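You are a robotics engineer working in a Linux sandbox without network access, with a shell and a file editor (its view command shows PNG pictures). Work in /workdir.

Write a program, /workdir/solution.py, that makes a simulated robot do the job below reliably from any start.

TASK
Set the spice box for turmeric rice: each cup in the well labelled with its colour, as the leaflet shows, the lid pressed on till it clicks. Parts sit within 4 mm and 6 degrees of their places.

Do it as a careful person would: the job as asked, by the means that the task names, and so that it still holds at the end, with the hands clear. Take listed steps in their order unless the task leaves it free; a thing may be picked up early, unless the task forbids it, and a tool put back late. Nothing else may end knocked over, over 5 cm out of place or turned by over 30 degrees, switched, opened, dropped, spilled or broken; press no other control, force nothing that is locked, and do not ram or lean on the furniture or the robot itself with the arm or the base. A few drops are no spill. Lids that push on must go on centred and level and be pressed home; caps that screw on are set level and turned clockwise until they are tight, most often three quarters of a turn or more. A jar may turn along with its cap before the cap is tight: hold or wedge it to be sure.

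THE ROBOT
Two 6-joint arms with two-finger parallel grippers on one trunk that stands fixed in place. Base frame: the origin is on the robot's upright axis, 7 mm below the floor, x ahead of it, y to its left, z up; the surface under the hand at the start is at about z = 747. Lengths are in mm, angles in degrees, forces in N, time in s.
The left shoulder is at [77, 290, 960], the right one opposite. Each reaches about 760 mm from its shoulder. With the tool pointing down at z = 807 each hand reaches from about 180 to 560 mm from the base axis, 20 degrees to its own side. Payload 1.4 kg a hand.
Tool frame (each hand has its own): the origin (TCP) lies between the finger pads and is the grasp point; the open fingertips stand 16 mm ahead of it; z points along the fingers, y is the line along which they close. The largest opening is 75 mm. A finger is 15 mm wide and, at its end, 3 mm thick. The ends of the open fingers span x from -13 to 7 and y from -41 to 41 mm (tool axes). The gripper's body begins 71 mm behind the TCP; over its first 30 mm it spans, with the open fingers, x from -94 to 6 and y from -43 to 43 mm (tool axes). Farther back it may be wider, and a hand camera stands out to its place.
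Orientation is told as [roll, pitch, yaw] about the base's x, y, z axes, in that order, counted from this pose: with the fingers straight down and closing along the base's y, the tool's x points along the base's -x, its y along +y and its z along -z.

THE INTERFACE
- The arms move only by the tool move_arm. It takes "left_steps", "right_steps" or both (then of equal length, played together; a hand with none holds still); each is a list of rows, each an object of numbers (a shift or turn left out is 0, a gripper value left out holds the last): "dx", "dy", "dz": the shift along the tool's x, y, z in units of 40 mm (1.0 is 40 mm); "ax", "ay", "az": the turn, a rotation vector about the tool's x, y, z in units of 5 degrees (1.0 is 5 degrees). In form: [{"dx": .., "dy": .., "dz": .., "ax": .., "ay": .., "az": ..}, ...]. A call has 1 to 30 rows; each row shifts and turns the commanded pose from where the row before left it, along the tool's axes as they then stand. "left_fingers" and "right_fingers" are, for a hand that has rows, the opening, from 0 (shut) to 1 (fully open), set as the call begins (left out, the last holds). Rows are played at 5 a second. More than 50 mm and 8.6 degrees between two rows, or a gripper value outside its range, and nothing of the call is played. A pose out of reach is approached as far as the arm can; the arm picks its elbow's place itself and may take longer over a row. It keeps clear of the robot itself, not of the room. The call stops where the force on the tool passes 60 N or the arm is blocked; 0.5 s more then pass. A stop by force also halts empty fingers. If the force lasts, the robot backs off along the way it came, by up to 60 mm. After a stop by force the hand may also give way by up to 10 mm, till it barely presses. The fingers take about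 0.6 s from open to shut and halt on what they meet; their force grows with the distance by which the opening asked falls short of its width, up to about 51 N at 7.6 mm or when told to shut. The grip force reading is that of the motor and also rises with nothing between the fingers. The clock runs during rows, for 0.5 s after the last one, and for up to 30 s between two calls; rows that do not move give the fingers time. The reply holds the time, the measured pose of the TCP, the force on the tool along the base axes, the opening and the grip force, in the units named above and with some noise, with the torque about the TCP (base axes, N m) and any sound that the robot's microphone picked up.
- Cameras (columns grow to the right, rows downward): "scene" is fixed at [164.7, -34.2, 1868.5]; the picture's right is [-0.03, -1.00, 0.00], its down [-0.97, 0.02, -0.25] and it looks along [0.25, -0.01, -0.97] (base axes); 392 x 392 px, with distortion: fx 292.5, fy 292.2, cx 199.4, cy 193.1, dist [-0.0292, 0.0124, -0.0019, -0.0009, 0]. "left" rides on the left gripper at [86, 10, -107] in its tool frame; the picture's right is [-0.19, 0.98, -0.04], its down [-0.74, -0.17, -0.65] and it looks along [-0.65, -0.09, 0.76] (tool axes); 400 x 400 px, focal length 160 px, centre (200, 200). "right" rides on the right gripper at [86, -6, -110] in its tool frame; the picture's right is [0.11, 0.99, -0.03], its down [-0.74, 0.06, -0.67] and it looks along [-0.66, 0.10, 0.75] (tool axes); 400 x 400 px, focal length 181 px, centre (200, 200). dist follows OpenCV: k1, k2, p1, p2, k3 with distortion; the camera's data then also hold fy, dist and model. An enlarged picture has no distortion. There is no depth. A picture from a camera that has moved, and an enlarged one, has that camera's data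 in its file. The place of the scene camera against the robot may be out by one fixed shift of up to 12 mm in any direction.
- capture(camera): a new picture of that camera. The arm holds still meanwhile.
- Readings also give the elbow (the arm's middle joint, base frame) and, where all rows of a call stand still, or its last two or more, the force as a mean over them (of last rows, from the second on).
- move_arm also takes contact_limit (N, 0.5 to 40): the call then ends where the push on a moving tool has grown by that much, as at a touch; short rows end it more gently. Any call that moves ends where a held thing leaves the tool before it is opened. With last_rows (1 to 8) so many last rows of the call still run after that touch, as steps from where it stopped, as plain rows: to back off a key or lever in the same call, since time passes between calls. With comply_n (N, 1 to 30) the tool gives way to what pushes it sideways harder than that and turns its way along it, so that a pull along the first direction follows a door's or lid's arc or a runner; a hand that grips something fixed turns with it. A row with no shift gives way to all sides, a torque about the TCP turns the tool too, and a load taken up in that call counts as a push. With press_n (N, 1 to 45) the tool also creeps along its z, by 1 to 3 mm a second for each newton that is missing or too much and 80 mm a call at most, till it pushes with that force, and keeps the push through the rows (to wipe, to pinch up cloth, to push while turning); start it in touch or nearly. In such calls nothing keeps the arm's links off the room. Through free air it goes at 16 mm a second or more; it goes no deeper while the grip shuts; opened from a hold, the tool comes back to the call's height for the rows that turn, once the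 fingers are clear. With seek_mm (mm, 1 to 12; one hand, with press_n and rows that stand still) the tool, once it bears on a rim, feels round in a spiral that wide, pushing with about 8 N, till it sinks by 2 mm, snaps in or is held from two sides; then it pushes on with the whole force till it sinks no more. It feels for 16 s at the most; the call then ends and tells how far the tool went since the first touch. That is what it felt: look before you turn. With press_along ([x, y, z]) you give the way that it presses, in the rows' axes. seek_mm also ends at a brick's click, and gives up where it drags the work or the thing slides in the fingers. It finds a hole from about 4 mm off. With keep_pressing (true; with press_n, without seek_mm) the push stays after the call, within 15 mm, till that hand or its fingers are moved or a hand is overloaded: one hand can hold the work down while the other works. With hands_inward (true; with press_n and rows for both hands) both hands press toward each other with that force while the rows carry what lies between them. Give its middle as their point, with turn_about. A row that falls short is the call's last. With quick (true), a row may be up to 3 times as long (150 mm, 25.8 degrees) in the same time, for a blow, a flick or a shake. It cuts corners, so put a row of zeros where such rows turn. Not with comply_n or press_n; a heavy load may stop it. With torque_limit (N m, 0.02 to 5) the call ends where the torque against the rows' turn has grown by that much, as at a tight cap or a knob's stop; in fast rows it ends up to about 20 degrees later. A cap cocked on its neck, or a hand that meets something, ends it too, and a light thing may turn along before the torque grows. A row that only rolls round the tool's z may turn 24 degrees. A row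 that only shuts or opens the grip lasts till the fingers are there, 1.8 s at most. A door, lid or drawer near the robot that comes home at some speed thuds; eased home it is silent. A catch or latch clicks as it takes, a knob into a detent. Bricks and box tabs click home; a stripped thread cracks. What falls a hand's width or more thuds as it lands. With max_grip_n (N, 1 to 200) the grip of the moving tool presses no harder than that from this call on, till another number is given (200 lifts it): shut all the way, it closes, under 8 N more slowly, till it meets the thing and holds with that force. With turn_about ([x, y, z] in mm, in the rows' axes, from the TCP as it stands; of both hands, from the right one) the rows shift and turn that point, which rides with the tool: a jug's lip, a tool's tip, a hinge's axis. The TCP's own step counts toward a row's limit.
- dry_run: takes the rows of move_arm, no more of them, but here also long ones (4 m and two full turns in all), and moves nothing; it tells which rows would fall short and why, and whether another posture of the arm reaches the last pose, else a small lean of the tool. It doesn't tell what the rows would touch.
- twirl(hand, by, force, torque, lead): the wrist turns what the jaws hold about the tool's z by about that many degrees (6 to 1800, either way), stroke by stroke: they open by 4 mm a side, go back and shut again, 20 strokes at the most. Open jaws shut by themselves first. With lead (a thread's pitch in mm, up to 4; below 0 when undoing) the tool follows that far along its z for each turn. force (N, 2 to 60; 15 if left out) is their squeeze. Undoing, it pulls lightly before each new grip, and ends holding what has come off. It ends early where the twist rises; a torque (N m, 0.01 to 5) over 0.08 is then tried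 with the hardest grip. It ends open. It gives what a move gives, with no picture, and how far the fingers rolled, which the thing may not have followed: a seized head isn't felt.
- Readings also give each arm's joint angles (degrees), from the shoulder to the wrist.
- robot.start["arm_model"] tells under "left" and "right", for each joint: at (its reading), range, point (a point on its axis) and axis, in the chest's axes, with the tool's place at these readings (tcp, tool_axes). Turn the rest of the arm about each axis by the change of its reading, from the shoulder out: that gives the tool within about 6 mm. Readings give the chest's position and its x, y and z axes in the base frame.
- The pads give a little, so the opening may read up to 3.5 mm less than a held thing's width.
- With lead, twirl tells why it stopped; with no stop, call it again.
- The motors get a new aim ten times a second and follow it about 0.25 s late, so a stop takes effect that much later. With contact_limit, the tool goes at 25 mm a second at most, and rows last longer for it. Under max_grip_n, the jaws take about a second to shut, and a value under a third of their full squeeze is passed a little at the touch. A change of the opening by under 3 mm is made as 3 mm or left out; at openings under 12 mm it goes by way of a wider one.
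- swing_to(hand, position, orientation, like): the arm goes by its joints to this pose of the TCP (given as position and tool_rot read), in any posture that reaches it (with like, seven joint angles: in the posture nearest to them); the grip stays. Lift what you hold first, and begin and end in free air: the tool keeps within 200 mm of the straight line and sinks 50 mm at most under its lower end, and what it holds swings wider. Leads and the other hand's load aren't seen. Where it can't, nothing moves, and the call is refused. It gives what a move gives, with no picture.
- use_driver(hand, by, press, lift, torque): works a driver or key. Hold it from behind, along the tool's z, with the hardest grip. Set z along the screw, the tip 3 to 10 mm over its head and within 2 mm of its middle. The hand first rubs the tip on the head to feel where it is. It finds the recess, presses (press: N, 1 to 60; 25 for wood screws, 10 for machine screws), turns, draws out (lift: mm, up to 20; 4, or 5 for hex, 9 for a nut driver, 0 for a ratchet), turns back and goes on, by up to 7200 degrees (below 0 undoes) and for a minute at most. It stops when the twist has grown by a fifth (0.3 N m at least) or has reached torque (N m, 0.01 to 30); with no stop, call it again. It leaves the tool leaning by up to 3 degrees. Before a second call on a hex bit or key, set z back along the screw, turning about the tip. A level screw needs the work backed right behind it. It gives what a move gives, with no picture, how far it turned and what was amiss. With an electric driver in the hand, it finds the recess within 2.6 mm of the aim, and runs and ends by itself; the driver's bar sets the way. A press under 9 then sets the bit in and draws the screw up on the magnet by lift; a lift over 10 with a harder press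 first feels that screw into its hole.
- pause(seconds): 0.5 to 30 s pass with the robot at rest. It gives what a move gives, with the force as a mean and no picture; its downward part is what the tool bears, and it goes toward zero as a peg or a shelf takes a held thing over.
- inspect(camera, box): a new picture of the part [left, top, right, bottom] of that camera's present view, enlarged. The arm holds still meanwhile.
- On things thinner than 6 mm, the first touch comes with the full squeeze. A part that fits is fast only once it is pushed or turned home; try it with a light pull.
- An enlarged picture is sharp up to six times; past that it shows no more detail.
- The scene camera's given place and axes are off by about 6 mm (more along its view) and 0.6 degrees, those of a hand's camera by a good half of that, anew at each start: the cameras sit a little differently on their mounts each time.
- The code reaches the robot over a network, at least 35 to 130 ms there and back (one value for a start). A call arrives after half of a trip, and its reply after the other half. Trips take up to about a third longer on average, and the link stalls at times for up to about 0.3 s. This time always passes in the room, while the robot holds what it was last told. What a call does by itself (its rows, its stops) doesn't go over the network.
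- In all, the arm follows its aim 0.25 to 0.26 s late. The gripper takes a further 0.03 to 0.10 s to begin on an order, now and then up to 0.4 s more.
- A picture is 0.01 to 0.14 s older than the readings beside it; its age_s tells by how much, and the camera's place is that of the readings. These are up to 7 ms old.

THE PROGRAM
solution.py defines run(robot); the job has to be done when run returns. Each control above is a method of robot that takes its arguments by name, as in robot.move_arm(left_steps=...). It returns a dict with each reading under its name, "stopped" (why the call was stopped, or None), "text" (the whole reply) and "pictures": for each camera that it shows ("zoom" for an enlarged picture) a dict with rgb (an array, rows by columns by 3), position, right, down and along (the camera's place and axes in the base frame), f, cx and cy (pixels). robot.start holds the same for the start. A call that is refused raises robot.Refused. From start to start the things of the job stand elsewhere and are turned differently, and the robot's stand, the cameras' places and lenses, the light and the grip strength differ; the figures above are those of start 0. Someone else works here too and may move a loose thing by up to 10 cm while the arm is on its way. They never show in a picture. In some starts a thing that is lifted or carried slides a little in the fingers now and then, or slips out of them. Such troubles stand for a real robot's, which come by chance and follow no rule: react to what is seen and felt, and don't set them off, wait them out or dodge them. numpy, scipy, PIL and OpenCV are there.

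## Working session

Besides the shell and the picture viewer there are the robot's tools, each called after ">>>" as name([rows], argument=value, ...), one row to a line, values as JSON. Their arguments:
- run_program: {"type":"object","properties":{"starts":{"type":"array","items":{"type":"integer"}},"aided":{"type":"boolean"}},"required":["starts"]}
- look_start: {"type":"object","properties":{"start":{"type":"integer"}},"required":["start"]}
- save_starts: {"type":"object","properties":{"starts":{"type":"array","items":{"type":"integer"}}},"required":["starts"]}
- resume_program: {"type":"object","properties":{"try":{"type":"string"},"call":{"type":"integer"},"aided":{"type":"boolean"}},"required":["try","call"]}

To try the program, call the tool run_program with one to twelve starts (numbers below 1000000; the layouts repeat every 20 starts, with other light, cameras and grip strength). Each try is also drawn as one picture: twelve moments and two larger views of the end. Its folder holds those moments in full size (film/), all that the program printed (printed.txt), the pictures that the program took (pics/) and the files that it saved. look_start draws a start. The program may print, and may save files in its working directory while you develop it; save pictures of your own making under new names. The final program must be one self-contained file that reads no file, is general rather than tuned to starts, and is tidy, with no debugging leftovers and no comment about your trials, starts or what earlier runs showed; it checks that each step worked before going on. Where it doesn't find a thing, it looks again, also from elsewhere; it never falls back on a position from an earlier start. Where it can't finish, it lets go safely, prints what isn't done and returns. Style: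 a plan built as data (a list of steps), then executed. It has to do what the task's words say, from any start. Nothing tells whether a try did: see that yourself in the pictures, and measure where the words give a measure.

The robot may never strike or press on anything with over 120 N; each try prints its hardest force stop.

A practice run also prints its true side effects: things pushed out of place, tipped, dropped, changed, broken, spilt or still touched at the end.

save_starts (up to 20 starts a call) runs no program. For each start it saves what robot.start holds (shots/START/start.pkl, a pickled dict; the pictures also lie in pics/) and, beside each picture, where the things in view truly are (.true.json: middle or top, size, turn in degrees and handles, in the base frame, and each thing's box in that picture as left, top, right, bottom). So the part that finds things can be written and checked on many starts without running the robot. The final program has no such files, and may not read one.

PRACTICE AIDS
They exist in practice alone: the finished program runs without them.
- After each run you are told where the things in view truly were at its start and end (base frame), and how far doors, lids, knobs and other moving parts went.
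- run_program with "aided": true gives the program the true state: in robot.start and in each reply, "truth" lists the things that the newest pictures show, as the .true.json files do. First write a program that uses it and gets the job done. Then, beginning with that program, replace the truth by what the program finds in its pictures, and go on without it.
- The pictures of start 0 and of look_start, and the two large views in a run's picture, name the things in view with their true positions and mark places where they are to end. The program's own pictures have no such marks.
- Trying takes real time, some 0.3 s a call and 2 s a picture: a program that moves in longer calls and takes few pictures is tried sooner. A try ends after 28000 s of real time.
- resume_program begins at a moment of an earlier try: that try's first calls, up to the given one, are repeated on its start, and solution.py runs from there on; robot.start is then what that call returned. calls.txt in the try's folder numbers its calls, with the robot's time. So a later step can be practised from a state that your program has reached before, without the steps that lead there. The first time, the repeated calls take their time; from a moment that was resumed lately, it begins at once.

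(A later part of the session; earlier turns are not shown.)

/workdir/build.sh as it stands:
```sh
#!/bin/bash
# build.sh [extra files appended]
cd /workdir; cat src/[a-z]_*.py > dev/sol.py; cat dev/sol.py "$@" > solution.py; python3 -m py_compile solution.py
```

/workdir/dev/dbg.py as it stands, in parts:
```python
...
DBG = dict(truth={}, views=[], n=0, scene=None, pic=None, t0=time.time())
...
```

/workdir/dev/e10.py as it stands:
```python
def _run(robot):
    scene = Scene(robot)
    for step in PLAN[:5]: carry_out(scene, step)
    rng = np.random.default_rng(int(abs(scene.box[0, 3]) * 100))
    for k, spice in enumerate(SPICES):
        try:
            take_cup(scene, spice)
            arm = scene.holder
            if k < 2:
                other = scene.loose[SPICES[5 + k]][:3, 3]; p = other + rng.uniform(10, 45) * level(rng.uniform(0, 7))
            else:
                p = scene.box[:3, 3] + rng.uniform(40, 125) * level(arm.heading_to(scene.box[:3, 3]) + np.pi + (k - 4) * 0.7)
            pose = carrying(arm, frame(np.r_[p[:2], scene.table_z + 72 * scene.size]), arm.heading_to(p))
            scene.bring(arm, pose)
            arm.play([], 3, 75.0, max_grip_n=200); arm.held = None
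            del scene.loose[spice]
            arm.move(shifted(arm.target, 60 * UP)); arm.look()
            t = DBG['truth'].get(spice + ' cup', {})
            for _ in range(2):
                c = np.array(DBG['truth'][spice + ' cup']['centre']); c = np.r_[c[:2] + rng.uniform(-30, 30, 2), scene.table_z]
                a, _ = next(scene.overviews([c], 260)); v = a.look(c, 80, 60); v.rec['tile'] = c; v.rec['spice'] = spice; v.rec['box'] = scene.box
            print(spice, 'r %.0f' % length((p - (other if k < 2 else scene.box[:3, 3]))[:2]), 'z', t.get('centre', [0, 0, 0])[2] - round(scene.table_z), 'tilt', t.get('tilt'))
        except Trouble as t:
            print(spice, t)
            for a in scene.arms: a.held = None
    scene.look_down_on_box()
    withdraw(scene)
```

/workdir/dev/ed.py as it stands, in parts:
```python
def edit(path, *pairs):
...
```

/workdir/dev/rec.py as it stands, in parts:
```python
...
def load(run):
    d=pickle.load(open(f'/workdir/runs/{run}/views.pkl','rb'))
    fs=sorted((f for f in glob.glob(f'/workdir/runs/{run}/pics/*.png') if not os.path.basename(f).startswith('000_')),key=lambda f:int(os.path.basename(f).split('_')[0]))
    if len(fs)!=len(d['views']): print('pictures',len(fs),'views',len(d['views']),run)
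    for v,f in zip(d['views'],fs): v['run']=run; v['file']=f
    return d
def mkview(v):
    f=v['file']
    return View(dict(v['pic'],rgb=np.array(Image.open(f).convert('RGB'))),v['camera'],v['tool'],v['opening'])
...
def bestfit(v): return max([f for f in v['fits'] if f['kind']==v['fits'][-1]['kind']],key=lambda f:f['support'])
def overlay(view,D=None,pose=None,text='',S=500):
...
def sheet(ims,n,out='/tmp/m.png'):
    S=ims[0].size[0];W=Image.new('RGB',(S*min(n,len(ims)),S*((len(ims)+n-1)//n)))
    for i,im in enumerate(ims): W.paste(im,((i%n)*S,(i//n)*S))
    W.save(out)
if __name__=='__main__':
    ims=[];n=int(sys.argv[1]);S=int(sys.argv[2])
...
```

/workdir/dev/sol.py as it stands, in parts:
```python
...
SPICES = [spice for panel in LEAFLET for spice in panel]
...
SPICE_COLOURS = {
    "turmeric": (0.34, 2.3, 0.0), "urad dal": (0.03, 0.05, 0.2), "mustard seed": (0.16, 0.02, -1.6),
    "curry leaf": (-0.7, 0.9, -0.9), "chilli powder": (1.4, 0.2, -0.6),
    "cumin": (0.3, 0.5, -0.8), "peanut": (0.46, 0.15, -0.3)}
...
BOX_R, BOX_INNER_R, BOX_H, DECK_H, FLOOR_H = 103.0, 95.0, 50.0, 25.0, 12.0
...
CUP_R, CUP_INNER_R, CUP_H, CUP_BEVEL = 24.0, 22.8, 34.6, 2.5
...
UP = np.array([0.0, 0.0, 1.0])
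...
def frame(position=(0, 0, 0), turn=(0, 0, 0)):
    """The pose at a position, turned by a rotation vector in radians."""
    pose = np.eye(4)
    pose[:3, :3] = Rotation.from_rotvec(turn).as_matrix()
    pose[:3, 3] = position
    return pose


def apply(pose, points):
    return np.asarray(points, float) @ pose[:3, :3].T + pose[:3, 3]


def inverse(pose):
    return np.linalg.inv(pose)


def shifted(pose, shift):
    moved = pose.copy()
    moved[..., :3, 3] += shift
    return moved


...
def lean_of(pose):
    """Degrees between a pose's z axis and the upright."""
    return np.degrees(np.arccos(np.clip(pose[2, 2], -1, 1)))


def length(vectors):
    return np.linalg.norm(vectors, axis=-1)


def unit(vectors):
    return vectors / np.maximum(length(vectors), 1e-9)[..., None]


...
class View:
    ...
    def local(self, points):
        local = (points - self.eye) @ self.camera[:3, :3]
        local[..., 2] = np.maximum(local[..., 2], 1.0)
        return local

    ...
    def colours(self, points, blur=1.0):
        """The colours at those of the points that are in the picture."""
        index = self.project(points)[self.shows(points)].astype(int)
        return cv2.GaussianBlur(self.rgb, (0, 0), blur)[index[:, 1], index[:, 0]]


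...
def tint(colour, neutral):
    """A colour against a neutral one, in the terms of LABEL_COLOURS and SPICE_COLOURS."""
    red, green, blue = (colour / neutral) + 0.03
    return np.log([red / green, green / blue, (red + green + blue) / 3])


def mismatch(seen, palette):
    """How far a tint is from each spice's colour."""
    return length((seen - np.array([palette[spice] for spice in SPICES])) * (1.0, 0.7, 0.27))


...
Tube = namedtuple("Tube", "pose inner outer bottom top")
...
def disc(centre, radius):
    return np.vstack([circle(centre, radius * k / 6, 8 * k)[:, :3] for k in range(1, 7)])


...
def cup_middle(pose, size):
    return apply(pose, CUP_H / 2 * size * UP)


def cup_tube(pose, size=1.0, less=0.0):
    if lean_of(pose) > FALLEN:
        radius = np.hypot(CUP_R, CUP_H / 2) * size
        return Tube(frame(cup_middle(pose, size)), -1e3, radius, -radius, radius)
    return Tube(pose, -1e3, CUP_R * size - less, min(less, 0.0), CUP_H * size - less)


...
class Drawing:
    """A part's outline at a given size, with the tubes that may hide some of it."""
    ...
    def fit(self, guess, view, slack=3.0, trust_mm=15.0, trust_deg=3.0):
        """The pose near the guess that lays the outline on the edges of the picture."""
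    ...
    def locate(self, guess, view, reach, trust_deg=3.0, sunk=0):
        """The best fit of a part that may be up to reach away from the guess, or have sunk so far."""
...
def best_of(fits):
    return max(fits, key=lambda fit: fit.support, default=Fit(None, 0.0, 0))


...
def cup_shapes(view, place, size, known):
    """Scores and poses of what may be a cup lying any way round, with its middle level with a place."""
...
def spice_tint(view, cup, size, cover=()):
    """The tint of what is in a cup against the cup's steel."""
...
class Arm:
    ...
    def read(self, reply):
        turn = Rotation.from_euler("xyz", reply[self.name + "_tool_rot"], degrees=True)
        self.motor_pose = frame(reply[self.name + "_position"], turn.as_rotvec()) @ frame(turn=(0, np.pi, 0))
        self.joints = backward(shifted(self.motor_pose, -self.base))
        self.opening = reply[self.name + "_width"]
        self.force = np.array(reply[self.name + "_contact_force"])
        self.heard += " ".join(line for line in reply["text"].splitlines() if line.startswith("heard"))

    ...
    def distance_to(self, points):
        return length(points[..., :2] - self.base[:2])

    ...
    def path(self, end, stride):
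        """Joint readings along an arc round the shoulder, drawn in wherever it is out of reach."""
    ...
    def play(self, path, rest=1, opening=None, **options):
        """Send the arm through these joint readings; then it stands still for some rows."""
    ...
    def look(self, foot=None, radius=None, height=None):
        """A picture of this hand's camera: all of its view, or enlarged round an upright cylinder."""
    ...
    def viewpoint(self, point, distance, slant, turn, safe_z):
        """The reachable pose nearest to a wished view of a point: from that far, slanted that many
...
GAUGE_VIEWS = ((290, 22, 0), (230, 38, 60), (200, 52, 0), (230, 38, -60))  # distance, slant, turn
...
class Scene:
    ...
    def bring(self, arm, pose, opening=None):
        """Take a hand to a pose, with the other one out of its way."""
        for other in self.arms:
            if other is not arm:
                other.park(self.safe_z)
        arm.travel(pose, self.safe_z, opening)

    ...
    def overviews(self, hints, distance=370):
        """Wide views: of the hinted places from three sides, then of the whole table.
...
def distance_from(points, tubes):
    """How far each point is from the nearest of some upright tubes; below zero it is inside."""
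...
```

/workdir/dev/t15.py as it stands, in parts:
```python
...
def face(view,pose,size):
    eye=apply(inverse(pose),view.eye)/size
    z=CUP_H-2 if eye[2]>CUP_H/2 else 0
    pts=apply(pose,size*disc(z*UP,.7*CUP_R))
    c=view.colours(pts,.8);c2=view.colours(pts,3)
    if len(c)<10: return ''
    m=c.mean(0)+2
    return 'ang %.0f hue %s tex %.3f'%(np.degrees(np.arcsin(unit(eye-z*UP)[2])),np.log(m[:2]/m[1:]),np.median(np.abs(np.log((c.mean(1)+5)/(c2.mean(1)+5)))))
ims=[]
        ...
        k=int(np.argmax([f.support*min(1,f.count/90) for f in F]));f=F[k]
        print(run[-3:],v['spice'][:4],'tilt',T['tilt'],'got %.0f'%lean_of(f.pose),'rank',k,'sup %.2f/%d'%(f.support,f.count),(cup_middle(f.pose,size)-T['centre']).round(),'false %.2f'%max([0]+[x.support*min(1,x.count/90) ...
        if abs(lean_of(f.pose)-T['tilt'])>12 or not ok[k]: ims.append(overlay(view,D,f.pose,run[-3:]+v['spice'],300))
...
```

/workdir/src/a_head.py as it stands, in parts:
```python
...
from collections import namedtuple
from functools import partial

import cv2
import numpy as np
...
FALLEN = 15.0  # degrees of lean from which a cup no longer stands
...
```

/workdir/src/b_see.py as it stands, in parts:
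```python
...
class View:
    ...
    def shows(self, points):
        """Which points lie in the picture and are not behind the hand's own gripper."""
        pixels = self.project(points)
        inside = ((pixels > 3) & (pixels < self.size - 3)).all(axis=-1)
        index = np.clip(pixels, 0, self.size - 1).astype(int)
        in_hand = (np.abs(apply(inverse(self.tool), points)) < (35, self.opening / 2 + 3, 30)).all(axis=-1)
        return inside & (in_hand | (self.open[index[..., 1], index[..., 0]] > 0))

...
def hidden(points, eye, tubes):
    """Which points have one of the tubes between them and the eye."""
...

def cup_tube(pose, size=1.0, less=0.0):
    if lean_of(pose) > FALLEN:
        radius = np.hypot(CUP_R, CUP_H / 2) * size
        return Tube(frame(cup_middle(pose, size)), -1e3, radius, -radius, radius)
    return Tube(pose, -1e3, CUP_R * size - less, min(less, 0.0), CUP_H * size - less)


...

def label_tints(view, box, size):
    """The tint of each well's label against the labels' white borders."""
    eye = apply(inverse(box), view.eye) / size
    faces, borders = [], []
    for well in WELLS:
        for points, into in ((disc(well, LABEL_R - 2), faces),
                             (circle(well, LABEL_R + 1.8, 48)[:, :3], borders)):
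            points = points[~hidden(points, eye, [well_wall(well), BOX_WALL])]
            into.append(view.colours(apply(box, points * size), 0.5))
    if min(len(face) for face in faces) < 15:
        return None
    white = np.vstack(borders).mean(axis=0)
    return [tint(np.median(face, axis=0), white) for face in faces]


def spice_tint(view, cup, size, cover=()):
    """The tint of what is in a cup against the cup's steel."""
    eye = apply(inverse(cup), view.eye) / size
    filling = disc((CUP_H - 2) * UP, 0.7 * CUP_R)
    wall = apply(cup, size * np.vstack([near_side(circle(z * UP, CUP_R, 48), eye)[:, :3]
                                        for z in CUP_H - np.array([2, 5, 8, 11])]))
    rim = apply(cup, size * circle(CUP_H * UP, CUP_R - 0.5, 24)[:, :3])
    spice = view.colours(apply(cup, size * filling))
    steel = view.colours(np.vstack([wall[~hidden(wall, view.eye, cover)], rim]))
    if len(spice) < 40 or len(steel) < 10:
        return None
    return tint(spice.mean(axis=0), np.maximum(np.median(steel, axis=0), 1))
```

```bash
cd /workdir && cp -r src src_bak_0104c && python3 - <<'EOF'
s=open('dev/e10.py').read()
old=s[s.index("            for _ in range(2):"):s.index("            print(spice, 'r")]
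new='''            arm.play([], 20); next(scene.overviews([p], 330))
            t = DBG['truth'].get(spice + ' cup', {})
            c = np.array(t['centre']); c = np.r_[c[:2] + rng.uniform(-35, 35, 2), scene.table_z]
            a = min(scene.arms, key=lambda arm: arm.distance_to(c))
            for wish in GAUGE_VIEWS:
                pose = a.viewpoint(c + 35 * UP, *wish, scene.safe_z)
                if pose is None: continue
                scene.bring(a, pose); v = a.look(c, 85, 60); v.rec['tile'] = c; v.rec['spice'] = spice; v.rec['box'] = scene.box
'''
open('dev/e11.py','w').write(s.replace(old,new))
EOF
./build.sh dev/dbg.py dev/e11.py
```

```text
(no output)
```

>>> run_program(starts=[102,103,105,109,101,110], aided=true)

```text
start 102: the program ran to its end; ended at 485 s after 317 calls; force stops 0; side effects: none; picture: runs/023_start102/film.png
truly, at the start (base frame, mm): spice box middle [435.0, 93.0, 761.0], turned -62.0 degrees; turmeric cup middle [646.0, -194.0, 756.0], turned -19.0 degrees; mustard seed cup middle [476.0, -271.0, 756.0], turned 10.0 degrees; urad dal cup middle [537.0, -192.0, 756.0], turned 111.0 degrees; chilli powder cup middle [455.0, -209.0, 756.0], turned 156.0 degrees; curry leaf cup middle [573.0, -252.0, 756.0], turned -37.0 degrees; peanut cup middle [423.0, -130.0, 756.0], turned 93.0 degrees; cumin cup middle [575.0, -61.0, 756.0], turned -117.0 degrees; spice box lid middle [488.0, 387.0, 757.0], turned 97.0 degrees; napkin middle [537.0, -447.0, 757.0], its own corners [[536.0, -428.0, 734.0], [534.0, -547.0, 742.0], [572.0, -560.0, 734.0], [603.0, -324.0, 734.0]], 30% lying open
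truly, at the end (base frame, mm): spice box middle [436.0, 93.0, 761.0], turned -61.0 degrees; turmeric cup middle [667.0, -28.0, 753.0], turned -135.0 degrees; mustard seed cup middle [378.0, 111.0, 780.0], turned 93.0 degrees; urad dal cup middle [501.0, -86.0, 764.0], turned 120.0 degrees; chilli powder cup middle [276.0, -94.0, 753.0], turned 140.0 degrees; curry leaf cup middle [218.0, 70.0, 753.0], turned -180.0 degrees; peanut cup middle [492.0, 52.0, 777.0], turned 125.0 degrees; cumin cup middle [431.0, 23.0, 776.0], turned -84.0 degrees; spice box lid middle [488.0, 387.0, 757.0], turned 97.0 degrees; napkin middle [537.0, -447.0, 757.0], its own corners [[536.0, -428.0, 734.0], [534.0, -547.0, 742.0], [572.0, -560.0, 734.0], [603.0, -324.0, 734.0]], 30% lying open; spice cup tray middle [539.0, -163.0, 739.0], turned -70.0 degrees
turmeric r 27 z 19.0 tilt 180
urad dal r 36 z 30.0 tilt 90
mustard seed r 60 z 46.0 tilt 0
curry leaf r 111 z 19.0 tilt 180
chilli powder r 114 z 19.0 tilt 180
cumin r 65 z 42.0 tilt 39
peanut r 66 z 43.0 tilt 53

start 103: the program ran to its end; ended at 352 s after 223 calls; force stops 0; side effects: spice curry leaf was dropped, not set down; picture: runs/023_start103/film.png
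truly, at the start (base frame, mm): spice box middle [470.0, 71.0, 762.0], turned -51.0 degrees; turmeric cup middle [580.0, -331.0, 758.0], turned -173.0 degrees; mustard seed cup middle [505.0, -219.0, 758.0], turned -24.0 degrees; urad dal cup middle [439.0, -225.0, 758.0], turned -94.0 degrees; chilli powder cup middle [440.0, -306.0, 758.0], turned 11.0 degrees; curry leaf cup middle [469.0, -145.0, 758.0], turned 53.0 degrees; peanut cup middle [599.0, -174.0, 758.0], turned 144.0 degrees; cumin cup middle [507.0, -293.0, 758.0], turned 84.0 degrees; spice box lid middle [569.0, 380.0, 758.0], turned -102.0 degrees; napkin middle [490.0, -523.0, 759.0], its own corners [[492.0, -504.0, 736.0], [472.0, -622.0, 744.0], [507.0, -641.0, 736.0], [574.0, -412.0, 736.0]], 30% lying open; spice cup tray middle [528.0, -230.0, 742.0], turned -101.0 degrees
truly, at the end (base frame, mm): spice box middle [470.0, 71.0, 762.0], turned -51.0 degrees; turmeric cup middle [584.0, -279.0, 758.0], turned -173.0 degrees; mustard seed cup middle [483.0, -233.0, 758.0], turned -27.0 degrees; urad dal cup middle [559.0, -197.0, 765.0], turned -84.0 degrees; chilli powder cup middle [342.0, -63.0, 754.0], turned -139.0 degrees; curry leaf cup middle [415.0, 70.0, 780.0], turned 79.0 degrees; peanut cup middle [533.0, 47.0, 775.0], turned -123.0 degrees; cumin cup middle [460.0, 31.0, 780.0], turned 123.0 degrees; spice box lid middle [569.0, 380.0, 758.0], turned -102.0 degrees; napkin middle [490.0, -523.0, 759.0], its own corners [[492.0, -504.0, 736.0], [472.0, -622.0, 744.0], [507.0, -641.0, 736.0], [574.0, -412.0, 736.0]], 30% lying open; spice cup tray middle [528.0, -230.0, 742.0], turned -101.0 degrees
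turmeric the cup is not where it was
urad dal r 37 z 28.0 tilt 90
mustard seed the cup is not where it was
curry leaf r 57 z 43.0 tilt 0
chilli powder r 119 z 17.0 tilt 180
cumin r 44 z 43.0 tilt 0
peanut r 76 z 38.0 tilt 83

start 105: the program ran to its end; ended at 398 s after 244 calls; force stops 0; side effects: none; picture: runs/023_start105/film.png
truly, at the start (base frame, mm): spice box middle [466.0, 34.0, 758.0], turned -38.0 degrees; turmeric cup middle [513.0, -267.0, 754.0], turned 57.0 degrees; mustard seed cup middle [512.0, -349.0, 754.0], turned 67.0 degrees; urad dal cup middle [421.0, -277.0, 754.0], turned -39.0 degrees; chilli powder cup middle [412.0, -196.0, 754.0], turned -21.0 degrees; curry leaf cup middle [570.0, -381.0, 754.0], turned 126.0 degrees; peanut cup middle [565.0, -189.0, 754.0], turned 33.0 degrees; cumin cup middle [396.0, -341.0, 754.0], turned 115.0 degrees; spice box lid middle [561.0, 341.0, 755.0], turned 62.0 degrees; napkin middle [424.0, -537.0, 756.0], its own corners [[428.0, -518.0, 734.0], [395.0, -633.0, 742.0], [428.0, -655.0, 734.0], [520.0, -436.0, 734.0]], 30% lying open; spice cup tray middle [498.0, -273.0, 739.0], turned -94.0 degrees
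truly, at the end (base frame, mm): spice box middle [466.0, 34.0, 758.0], turned -38.0 degrees; turmeric cup middle [567.0, -321.0, 754.0], turned 59.0 degrees; mustard seed cup middle [442.0, 92.0, 773.0], turned 37.0 degrees; urad dal cup middle [531.0, -269.0, 761.0], turned -17.0 degrees; chilli powder cup middle [427.0, -17.0, 762.0], turned 7.0 degrees; curry leaf cup middle [403.0, 43.0, 762.0], turned 61.0 degrees; peanut cup middle [571.0, -118.0, 756.0], turned 9.0 degrees; cumin cup middle [490.0, -25.0, 762.0], turned 8.0 degrees; spice box lid middle [561.0, 341.0, 755.0], turned 62.0 degrees; napkin middle [424.0, -537.0, 756.0], its own corners [[428.0, -518.0, 734.0], [395.0, -633.0, 742.0], [428.0, -655.0, 734.0], [520.0, -436.0, 734.0]], 30% lying open; spice cup tray middle [498.0, -273.0, 739.0], turned -94.0 degrees
turmeric the cup is not where it was
urad dal the right arm was stopped: stopped in row 7 (right hand): the held thing left the tool; the commanded pose is now the measured one
mustard seed r 81 z 47.0 tilt 90
curry leaf r 86 z 27.0 tilt 180
chilli powder r 70 z 27.0 tilt 0
cumin r 42 z 27.0 tilt 180
peanut r 97 z 21.0 tilt 165

start 109: the program ran to its end; ended at 367 s after 229 calls; force stops 0; side effects: none; picture: runs/023_start109/film.png
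truly, at the start (base frame, mm): spice box middle [514.0, 54.0, 773.0], turned -109.0 degrees; turmeric cup middle [542.0, -288.0, 769.0], turned 85.0 degrees; mustard seed cup middle [473.0, -307.0, 769.0], turned 117.0 degrees; urad dal cup middle [463.0, -205.0, 769.0], turned -20.0 degrees; chilli powder cup middle [475.0, -390.0, 769.0], turned -177.0 degrees; curry leaf cup middle [640.0, -192.0, 769.0], turned -24.0 degrees; peanut cup middle [577.0, -360.0, 769.0], turned -15.0 degrees; cumin cup middle [651.0, -357.0, 769.0], turned -76.0 degrees; spice box lid middle [595.0, 390.0, 770.0], turned -26.0 degrees; napkin middle [514.0, -554.0, 771.0], its own corners [[518.0, -536.0, 748.0], [492.0, -652.0, 756.0], [527.0, -672.0, 748.0], [604.0, -447.0, 748.0]], 30% lying open
truly, at the end (base frame, mm): spice box middle [514.0, 54.0, 773.0], turned -109.0 degrees; turmeric cup middle [618.0, -248.0, 776.0], turned -121.0 degrees; mustard seed cup middle [509.0, -250.0, 769.0], turned 118.0 degrees; urad dal cup middle [575.0, -291.0, 769.0], turned -45.0 degrees; chilli powder cup middle [288.0, -74.0, 765.0], turned 67.0 degrees; curry leaf cup middle [285.0, 45.0, 765.0], turned -151.0 degrees; peanut cup middle [548.0, -387.0, 769.0], turned 8.0 degrees; cumin cup middle [507.0, -9.0, 791.0], turned -38.0 degrees; spice box lid middle [595.0, 390.0, 770.0], turned -26.0 degrees; napkin middle [514.0, -554.0, 771.0], its own corners [[518.0, -536.0, 748.0], [492.0, -652.0, 756.0], [527.0, -672.0, 748.0], [604.0, -447.0, 748.0]], 30% lying open; spice cup tray middle [561.0, -291.0, 753.0], turned -90.0 degrees
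turmeric r 19 z 28.0 tilt 90
urad dal r 34 z 21.0 tilt 0
mustard seed the cup is not where it was
curry leaf r 108 z 17.0 tilt 180
chilli powder r 113 z 17.0 tilt 180
cumin r 64 z 43.0 tilt 0
peanut the cup is not where it was

start 101: the program ran to its end; ended at 443 s after 289 calls; force stops 0; side effects: none; picture: runs/023_start101/film.png
truly, at the start (base frame, mm): spice box middle [456.0, 39.0, 773.0], turned 97.0 degrees; turmeric cup middle [593.0, -215.0, 769.0], turned 9.0 degrees; mustard seed cup middle [483.0, -258.0, 769.0], turned -135.0 degrees; urad dal cup middle [416.0, -177.0, 769.0], turned -173.0 degrees; chilli powder cup middle [395.0, -336.0, 769.0], turned -45.0 degrees; curry leaf cup middle [465.0, -353.0, 769.0], turned 166.0 degrees; peanut cup middle [415.0, -241.0, 769.0], turned 45.0 degrees; cumin cup middle [576.0, -341.0, 769.0], turned 159.0 degrees; spice box lid middle [560.0, 361.0, 769.0], turned -109.0 degrees; napkin middle [433.0, -545.0, 769.0], its own corners [[436.0, -526.0, 747.0], [409.0, -642.0, 754.0], [443.0, -663.0, 747.0], [525.0, -439.0, 747.0]], 30% lying open; spice cup tray middle [494.0, -265.0, 752.0], turned -100.0 degrees
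truly, at the end (base frame, mm): spice box middle [456.0, 39.0, 773.0], turned 97.0 degrees; turmeric cup middle [681.0, -297.0, 765.0], turned -124.0 degrees; mustard seed cup middle [415.0, 95.0, 777.0], turned -96.0 degrees; urad dal cup middle [472.0, -167.0, 776.0], turned 119.0 degrees; chilli powder cup middle [457.0, 39.0, 789.0], turned -117.0 degrees; curry leaf cup middle [329.0, -132.0, 772.0], turned -75.0 degrees; peanut cup middle [499.0, -17.0, 788.0], turned 17.0 degrees; cumin cup middle [432.0, -26.0, 787.0], turned -163.0 degrees; spice box lid middle [560.0, 361.0, 769.0], turned -109.0 degrees; napkin middle [433.0, -545.0, 769.0], its own corners [[436.0, -526.0, 747.0], [409.0, -642.0, 754.0], [443.0, -663.0, 747.0], [525.0, -439.0, 747.0]], 30% lying open; spice cup tray middle [494.0, -265.0, 752.0], turned -100.0 degrees
turmeric r 36 z 18.0 tilt 180
urad dal r 27 z 29.0 tilt 90
mustard seed r 73 z 30.0 tilt 0
curry leaf r 109 z 25.0 tilt 90
chilli powder r 80 z 42.0 tilt 146
cumin r 58 z 41.0 tilt 41
peanut r 87 z 41.0 tilt 96

start 110: the program ran to its end; ended at 423 s after 271 calls; force stops 0; side effects: none; picture: runs/023_start110/film.png
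truly, at the start (base frame, mm): spice box middle [542.0, -22.0, 755.0], turned -91.0 degrees; turmeric cup middle [415.0, -224.0, 751.0], turned 125.0 degrees; mustard seed cup middle [544.0, -326.0, 751.0], turned 34.0 degrees; urad dal cup middle [438.0, -163.0, 751.0], turned 153.0 degrees; chilli powder cup middle [389.0, -310.0, 751.0], turned 160.0 degrees; curry leaf cup middle [453.0, -340.0, 751.0], turned 152.0 degrees; peanut cup middle [494.0, -267.0, 751.0], turned -180.0 degrees; cumin cup middle [569.0, -175.0, 751.0], turned -154.0 degrees; spice box lid middle [576.0, 233.0, 752.0], turned -31.0 degrees; spice cup tray middle [483.0, -259.0, 736.0], turned -100.0 degrees; napkin middle [391.0, -568.0, 753.0], its own corners [[396.0, -550.0, 731.0], [360.0, -664.0, 738.0], [393.0, -687.0, 731.0], [489.0, -469.0, 731.0]], 30% lying open
truly, at the end (base frame, mm): spice box middle [542.0, -22.0, 755.0], turned -91.0 degrees; turmeric cup middle [649.0, -125.0, 747.0], turned 141.0 degrees; mustard seed cup middle [511.0, 34.0, 768.0], turned 12.0 degrees; urad dal cup middle [428.0, -200.0, 758.0], turned -73.0 degrees; chilli powder cup middle [508.0, -73.0, 769.0], turned 162.0 degrees; curry leaf cup middle [504.0, -12.0, 772.0], turned -167.0 degrees; peanut cup middle [571.0, -77.0, 768.0], turned -124.0 degrees; cumin cup middle [477.0, -213.0, 751.0], turned 78.0 degrees; spice box lid middle [576.0, 233.0, 752.0], turned -31.0 degrees; napkin middle [391.0, -568.0, 753.0], its own corners [[396.0, -550.0, 731.0], [360.0, -664.0, 738.0], [393.0, -687.0, 731.0], [489.0, -469.0, 731.0]], 30% lying open; spice cup tray middle [483.0, -259.0, 736.0], turned -100.0 degrees
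turmeric r 26 z 13.0 tilt 180
urad dal r 40 z 24.0 tilt 90
mustard seed r 95 z 34.0 tilt 88
curry leaf r 41 z 38.0 tilt 0
chilli powder r 64 z 35.0 tilt 48
cumin r 125 z 17.0 tilt 180
peanut r 52 z 34.0 tilt 84
```

```bash
cd /workdir/dev && cat > t16.py <<'EOF'
from rec import *
import time
from multiprocessing import Pool
def face(view,pose,size):
    eye=apply(inverse(pose),view.eye)/size
    z=CUP_H-2 if eye[2]>CUP_H/2 else 0
    pts=apply(pose,size*disc(z*UP,.7*CUP_R))
    c=view.colours(pts,.8);c2=view.colours(pts,3)
    if len(c)<10: return (0,'')
    m=np.median(c,0)+2
    ang=np.degrees(np.arcsin(unit(eye-z*UP)[2]))
    return abs(ang),'ang %.0f hue %s tex %.3f'%(ang,np.log(m[:2]/m[1:]),np.median(np.abs(np.log((c.mean(1)+5)/(c2.mean(1)+5)))))
def job(vs):
    cv2.setNumThreads(1)
    v=vs[-1];size=v['size'];name=v['spice']+' cup'
    truth={}
    for x in vs: truth.update(x['truth'])
    if name not in truth: return
    T=truth[name]
    if length(np.subtract(T['centre'],v['tile'])[:2])>60: return
    t0=time.time();views=[mkview(x) for x in vs]
    known=[cup_tube(frame(x['centre'],(np.radians(x['tilt']),0,0))@frame(-CUP_H/2*size*UP),size) for n,x in truth.items() if n.endswith(' cup') and x is not T]
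    box=v['box']
    known=[t._replace(pose=shifted(t.pose,(-3,9,2))) for t in known]
    cover=known+[Tube(box,BOX_INNER_R*size,BOX_R*size,0,BOX_H*size),Tube(box,-1e3,BOX_R*size,0,DECK_H*size-.5)]
    D=Drawing(cup_outline,size,cover);C=[]
    for view in views:
        G=sorted((g for z in (22,45) for g in cup_shapes(view,v['tile']+z*UP,size,known)),key=lambda g:-g[0])[:12]
        for _,g in G:
            pose=D.fit(g,view,2.5,15,20).pose
            F=[D.fit(pose,o,2.5,6,6) for o in views]
            C.append((np.mean([f.support*min(1,f.count/90) for f in F]),F))
    ok=[length(cup_middle(c[1][0].pose,size)-T['centre']-(-3,9,2))<16 for c in C]
    k=int(np.argmax([c[0] for c in C]));s,F=C[k];f=best_of(F)
    line=' '.join(map(str,(v['run'][-3:],v['spice'][:4],'tilt',T['tilt'],'got %.0f'%lean_of(f.pose),'%.2f'%s,np.array([x.support for x in F]),(cup_middle(f.pose,size)-T['centre']).round(),'false %.2f'%max([0]+[c[0] for c,o in zip(C,ok) if not o]),max(face(o,x.pose,size) for o,x in zip(views,F))[1])))
    bad=min(abs(lean_of(f.pose)-T['tilt']),abs(180-lean_of(f.pose)-T['tilt']))>12 or not ok[k]
    return line+(' BAD' if bad else ''),[overlay(o,D,x.pose,line[:8],250) for o,x in zip(views,F)] if bad else []
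if __name__=='__main__':
    J=[]
    for run in sorted(glob.glob('/workdir/runs/023*')):
        V=[v for v in load(os.path.basename(run))['views'] if 'tile' in v]
        J+=[[v for v in V if v['spice']==s] for s in SPICES if any(v['spice']==s for v in V)]
    ims=[]
    for r in Pool(os.cpu_count()).imap(job,J):
        if r: print(r[0]);ims+=r[1]
    if ims: sheet(ims[:20],4)
EOF
nproc; export OMP_NUM_THREADS=1 OPENBLAS_NUM_THREADS=1; time python3 t16.py
```

```text
2
101 turm tilt 180 got 179 0.74 [0.73 0.72 0.77 0.75] [  3. -20.  -2.] false 0.74 ang -47 hue [0.03 0.12] tex 0.005 BAD
101 urad tilt 90 got 91 0.77 [0.85 0.76 0.78 0.71] [  9. -12.  -2.] false 0.77 ang -42 hue [0.05 0.11] tex 0.004 BAD
101 must tilt 0 got 0 0.78 [0.94 0.94 0.61 0.64] [15. -8.  2.] false 0.78 ang 62 hue [0.33 0.03] tex 0.148 BAD
101 curr tilt 90 got 90 0.78 [0.75 0.78 0.8  0.78] [ 9. -8.  0.] false 0.78 ang 49 hue [-0.66  1.  ] tex 0.052 BAD
101 chil tilt 146 got 0 0.81 [0.91 0.85 0.8  0.69] [-27.  47.  -9.] false 0.81 ang 67 hue [0.32 0.02] tex 0.163 BAD
101 cumi tilt 41 got 41 0.75 [0.72 0.87 0.87 0.55] [12. -9.  0.] false 0.75 ang 79 hue [0.31 0.54] tex 0.082 BAD
101 pean tilt 96 got 96 0.68 [0.75 0.48 0.8  0.69] [ 10. -13.   0.] false 0.68 ang -37 hue [0.39 0.46] tex 0.021 BAD
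102 turm tilt 180 got 179 0.71 [0.74 0.62 0.75 0.74] [-2. 16. -2.] false 0.54 ang -42 hue [0.08 0.05] tex 0.003
102 urad tilt 90 got 91 0.76 [0.81 0.75 0.78 0.7 ] [-1.  8. -2.] false 0.53 ang -46 hue [0.03 0.01] tex 0.003
102 must tilt 0 got 177 0.66 [0.81 0.64 0.57 0.63] [-9.  9.  8.] false 0.40 ang -69 hue [ 0.12 -0.05] tex 0.171
102 curr tilt 180 got 180 0.75 [0.78 0.61 0.79 0.82] [-7.  4.  3.] false 0.38 ang -77 hue [-0.03 -0.03] tex 0.009
102 chil tilt 180 got 179 0.75 [0.69 0.8  0.78 0.74] [-4.  4. -2.] false 0.41 ang -67 hue [0.04 0.  ] tex 0.004
102 cumi tilt 39 got 141 0.70 [0.6  0.78 0.79 0.62] [-6. 10.  4.] false 0.44 ang -33 hue [0.3  0.51] tex 0.076
102 pean tilt 53 got 127 0.61 [0.54 0.8  0.65 0.59] [-6. 11.  2.] false 0.42 ang -52 hue [0.53 0.08] tex 0.067
103 urad tilt 90 got 89 0.72 [0.73 0.7  0.82 0.64] [-3.  9. -2.] false 0.55 ang 47 hue [0.07 0.15] tex 0.075
103 curr tilt 0 got 0 0.71 [0.74 0.79 0.61 0.68] [-9.  5.  3.] false 0.40 ang 63 hue [-0.52  0.88] tex 0.041
103 chil tilt 180 got 180 0.73 [0.76 0.72 0.75 0.72] [-4.  4. -1.] false 0.42 ang -75 hue [0.04 0.1 ] tex 0.004
103 cumi tilt 0 got 0 0.73 [0.76 0.91 0.69 0.56] [-7.  7.  2.] false 0.45 ang 63 hue [0.28 0.44] tex 0.097
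103 pean tilt 83 got 136 0.43 [0.28 0.27 0.64 0.62] [ 29. -67.   5.] false 0.43 ang -41 hue [-0.23  0.23] tex 0.008 BAD
105 must tilt 90 got 90 0.78 [0.79 0.86 0.68 0.79] [-8. 12.  4.] false 0.47 ang -42 hue [0.25 0.06] tex 0.006
105 curr tilt 180 got 179 0.61 [0.64 0.6  0.66 0.69] [-6. 12.  1.] false 0.47 ang -79 hue [ 0.07 -0.03] tex 0.003
105 chil tilt 0 got 0 0.88 [0.95 0.74 0.88 0.93] [-3. 13.  3.] false 0.44 ang 66 hue [ 1.47 -0.18] tex 0.014
105 cumi tilt 180 got 179 0.67 [0.66 0.61 0.71 0.69] [-4. 14.  3.] false 0.40 ang -59 hue [ 0.09 -0.02] tex 0.008
105 pean tilt 165 got 165 0.75 [0.74 0.73 0.79 0.72] [ 2. 19.  3.] false 0.48 ang -51 hue [ 0.07 -0.  ] tex 0.005
109 turm tilt 90 got 90 0.70 [0.69 0.74 0.71 0.67] [ 3. 14. -3.] false 0.55 ang 38 hue [0.39 1.86] tex 0.008
109 urad tilt 0 got 1 0.82 [0.85 0.88 0.81 0.72] [ 3. 11. -1.] false 0.40 ang 60 hue [0.15 0.1 ] tex 0.071
109 curr tilt 180 got 179 0.75 [0.8  0.73 0.77 0.68] [-5.  4.  1.] false 0.58 ang -70 hue [ 0.07 -0.03] tex 0.006
109 chil tilt 180 got 179 0.70 [0.72 0.76 0.7  0.62] [-3.  5. -0.] false 0.44 ang -68 hue [ 0.12 -0.  ] tex 0.002
109 cumi tilt 0 got 0 0.71 [0.73 0.7  0.67 0.75] [-4. 12.  2.] false 0.43 ang 51 hue [0.38 0.57] tex 0.066
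110 turm tilt 180 got 1 0.68 [0.83 0.42 0.77 0.7 ] [ -2. -14.   2.] false 0.68 ang 53 hue [0.06 0.12] tex 0.005 BAD
110 urad tilt 90 got 90 0.74 [0.76 0.76 0.86 0.6 ] [ -4. -10.   2.] false 0.74 ang 44 hue [0.06 0.16] tex 0.094 BAD
110 must tilt 88 got 88 0.68 [0.83 0.81 0.37 0.72] [ 1. -9.  4.] false 0.68 ang -34 hue [0.39 0.44] tex 0.014 BAD
110 curr tilt 0 got 0 0.97 [0.96 0.99 0.95 0.97] [  0. -11.   6.] false 0.97 ang 51 hue [-0.73  1.11] tex 0.060 BAD
110 chil tilt 48 got 49 0.80 [0.77 0.86 0.67 0.91] [ -3. -10.   7.] false 0.80 ang 64 hue [1.67 0.38] tex 0.022 BAD
110 cumi tilt 180 got 125 0.50 [0.47 0.58 0.62 0.32] [11. 87. 19.] false 0.50 ang -20 hue [0.37 0.43] tex 0.034 BAD
110 pean tilt 84 got 40 0.55 [0.77 0.46 0.66 0.81] [ 89.  35. -13.] false 0.55 ang 11 hue [0.01 0.13] tex 0.154 BAD
real	4m2.802s
user	7m38.383s
sys	0m3.702s
```

```bash
cd /workdir/dev && cat > t17.py <<'EOF'
from rec import *
def feat(view,pose,size,z):
    pts=apply(pose,size*disc(z*UP,.65*CUP_R))
    k=view.focal/view.local(pose[:3,3])[2]
    out=[]
    for a,b in ((.35,1.3),(.5,2.5),(.7,4)):
        fine,coarse=(view.colours(pts,mm*k)+4 for mm in (a,b))
        if len(fine)<20: return None
        out.append(np.median(np.abs(np.log(fine.sum(1)/coarse.sum(1)))))
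    return out+[length(tint(np.median(fine,0),1)[:2])]
R={}
for run in sorted(glob.glob('/workdir/runs/019*')+glob.glob('/workdir/runs/018*')+glob.glob('/workdir/runs/022*')):
    for v in load(os.path.basename(run))['views']:
        if 'cup_under' in v['who'] and v['fits']:
            f=bestfit(v)
            if f['support']<.68: continue
            view=mkview(v);t=spice_tint(view,f['pose'],v['size'])
            if t is None: continue
            x=feat(view,f['pose'],v['size'],CUP_H-2)
            if x: R.setdefault(SPICES[mismatch(t,SPICE_COLOURS).argmin()],[]).append(x)
for run in sorted(glob.glob('/workdir/runs/023*')):
    for v in load(os.path.basename(run))['views']:
        if 'tile' in v and 'spice box' in v['truth']:
            T=v['truth'].get(v['spice']+' cup')
            if T and T['tilt']==180:
                off=v['box'][:3,3]+BOX_H/2*v['size']*UP-v['truth']['spice box']['centre']
                view=mkview(v);f=Drawing(cup_outline,v['size']).locate(frame(T['centre']+off,(np.pi,0,0))@frame(-CUP_H/2*v['size']*UP),view,10)
                if f.support>.55: R.setdefault('steel',[]).append(feat(view,f.pose,v['size'],0))
np.set_printoptions(precision=3)
for k,x in R.items(): print(k,len(x),'min',np.min(x,0),'med',np.median(x,0),'max',np.max(x,0))
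EOF
time python3 t17.py
```

```text
peanut 52 min [0.069 0.13  0.15  0.39 ] med [0.086 0.165 0.186 0.526] max [0.107 0.2   0.244 0.64 ]
cumin 53 min [0.006 0.012 0.024 0.51 ] med [0.103 0.088 0.066 0.597] max [0.176 0.146 0.108 1.318]
chilli powder 46 min [0.008 0.013 0.016 1.143] med [0.011 0.016 0.022 1.405] max [0.016 0.022 0.031 1.791]
turmeric 36 min [0.004 0.009 0.017 1.463] med [0.007 0.013 0.024 2.068] max [0.01  0.019 0.03  3.577]
mustard seed 41 min [0.102 0.087 0.071 0.08 ] med [0.171 0.13  0.096 0.195] max [0.244 0.204 0.142 0.289]
curry leaf 42 min [0.031 0.051 0.062 0.861] med [0.04  0.068 0.081 1.1  ] max [0.052 0.087 0.104 1.322]
urad dal 40 min [0.059 0.057 0.049 0.035] med [0.104 0.095 0.074 0.159] max [0.142 0.133 0.094 0.268]
steel 40 min [0.002 0.002 0.004 0.027] med [0.004 0.005 0.009 0.094] max [0.009 0.013 0.042 0.146]
real	0m20.609s
user	0m19.254s
sys	0m0.665s
```

```bash
cd /workdir/dev && cat ed.py && cat > p30.py <<'EOF'
from ed import edit
edit('../src/b_see.py',
'''def cup_tube(pose, size=1.0, less=0.0):
    if lean_of(pose) > FALLEN:''',
'''def turned_over(pose, size):
    return pose @ frame(CUP_H * size * UP, (np.pi, 0, 0))


def cup_tube(pose, size=1.0, less=0.0):
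    if lean_of(pose) > FALLEN:''',
'''def label_tints(view, box, size):''',
'''def fit_fallen_cup(views, place, size, known, cover):
    """Fit a cup that lies any way round near a place, and is not a known one, to several views."""
    def fit_all(guess):
        fits = [drawing.fit(guess, view, 2.5, 6, 6) for view in views]
        return best_of(fits)._replace(support=np.mean([fit.support * min(fit.count / 90, 1) for fit in fits]))

    def shown(end, view):
        return len(mouth_points(view, end, size, drawing.cover)) * unit(view.eye - end[:3, 3]) @ end[:3, 2]

    drawing, guesses = Drawing(cup_outline, size, known + cover), []
    for view in views:
        shapes = [shape for z in (22, 45) for shape in cup_shapes(view, place + z * UP, size, known)]
        shapes.sort(key=lambda shape: -shape[0])
        guesses += [drawing.fit(pose, view, 2.5, 15, 20).pose for _, pose in shapes[:12]]
    fit = best_of(fit_all(guess) for guess in guesses if distance_from(cup_middle(guess, size), known) > 5)
    if fit.pose is None:
        return fit
    end, view = max(product((fit.pose, turned_over(fit.pose, size)), views), key=lambda pair: shown(*pair))
    return fit._replace(pose=fit_all(end if shows_spice(view, end, size, drawing.cover)
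                                     else turned_over(end, size)).pose)


# ---------------------------------------------------------------- telling the spices apart

def label_tints(view, box, size):''',
('def spice_tint(view, cup, size, cover=()):', '''    wall = apply(cup, size * np.vstack('''),
'''def mouth_points(view, cup, size, cover):
    points = apply(cup, size * disc((CUP_H - 2) * UP, 0.7 * CUP_R))
    return points[view.shows(points) & ~hidden(points, view.eye, cover)]


def shows_spice(view, cup, size, cover):
    """Whether a cup's mouth looks grainy or strongly coloured, which a steel foot does not."""
    mouth, pixels_per_mm = mouth_points(view, cup, size, cover), view.focal / view.local(cup[:3, 3])[2]
    if len(mouth) < 20:
        return False
    fine, coarse = (view.colours(mouth, mm * pixels_per_mm) + 4 for mm in (0.35, 1.3))
    grain = np.median(np.abs(np.log(fine.sum(axis=1) / coarse.sum(axis=1))))
    return grain > 0.03 or length(tint(np.median(fine, axis=0), 1)[:2]) > 0.8


def spice_tint(view, cup, size, cover):
    """The tint of what is in a cup against the cup's steel."""
    eye = apply(inverse(cup), view.eye) / size
''',
'''    spice = view.colours(apply(cup, size * filling))
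''', '''    spice = view.colours(mouth_points(view, cup, size, ()))
''',
'''    if len(spice) < 40 or len(steel) < 10:
''', '''    if len(spice) < 40 or len(steel) < 10 or not shows_spice(view, cup, size, ()):
''')
edit('../src/a_head.py', 'from functools import partial\n', 'from functools import partial\nfrom itertools import product\n')
EOF
python3 p30.py && tail -32 ../src/b_see.py
```

```text
def edit(path, *pairs):
    s=open('/workdir/'+path).read()
    for old,new in zip(pairs[::2],pairs[1::2]):
        if isinstance(old,tuple):
            a=s.index(old[0]); b=s.index(old[1],a+1) if old[1] else len(s)
            s=s[:a]+new+s[b:]
        else:
            assert s.count(old)==1,(s.count(old),old)
            s=s.replace(old,new)
    open('/workdir/'+path,'w').write(s)Traceback (most recent call last):
  File "/workdir/dev/p30.py", line 2, in <module>
    edit('../src/b_see.py',
    ~~~~^^^^^^^^^^^^^^^^^^^
    '''def cup_tube(pose, size=1.0, less=0.0):
    ^^^^^^^^^^^^^^^^^^^^^^^^^^^^^^^^^^^^^^^^^^
    ...<57 lines>...
    ''', '''    if len(spice) < 40 or len(steel) < 10 or not shows_spice(view, cup, size, ()):
    ^^^^^^^^^^^^^^^^^^^^^^^^^^^^^^^^^^^^^^^^^^^^^^^^^^^^^^^^^^^^^^^^^^^^^^^^^^^^^^^^^^^^^^^^^^
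    ''')
    ^^^^
  File "/workdir/dev/ed.py", line 2, in edit
    s=open('/workdir/'+path).read()
      ~~~~^^^^^^^^^^^^^^^^^^
FileNotFoundError: [Errno 2] No such file or directory: '/workdir/../src/b_see.py'
```

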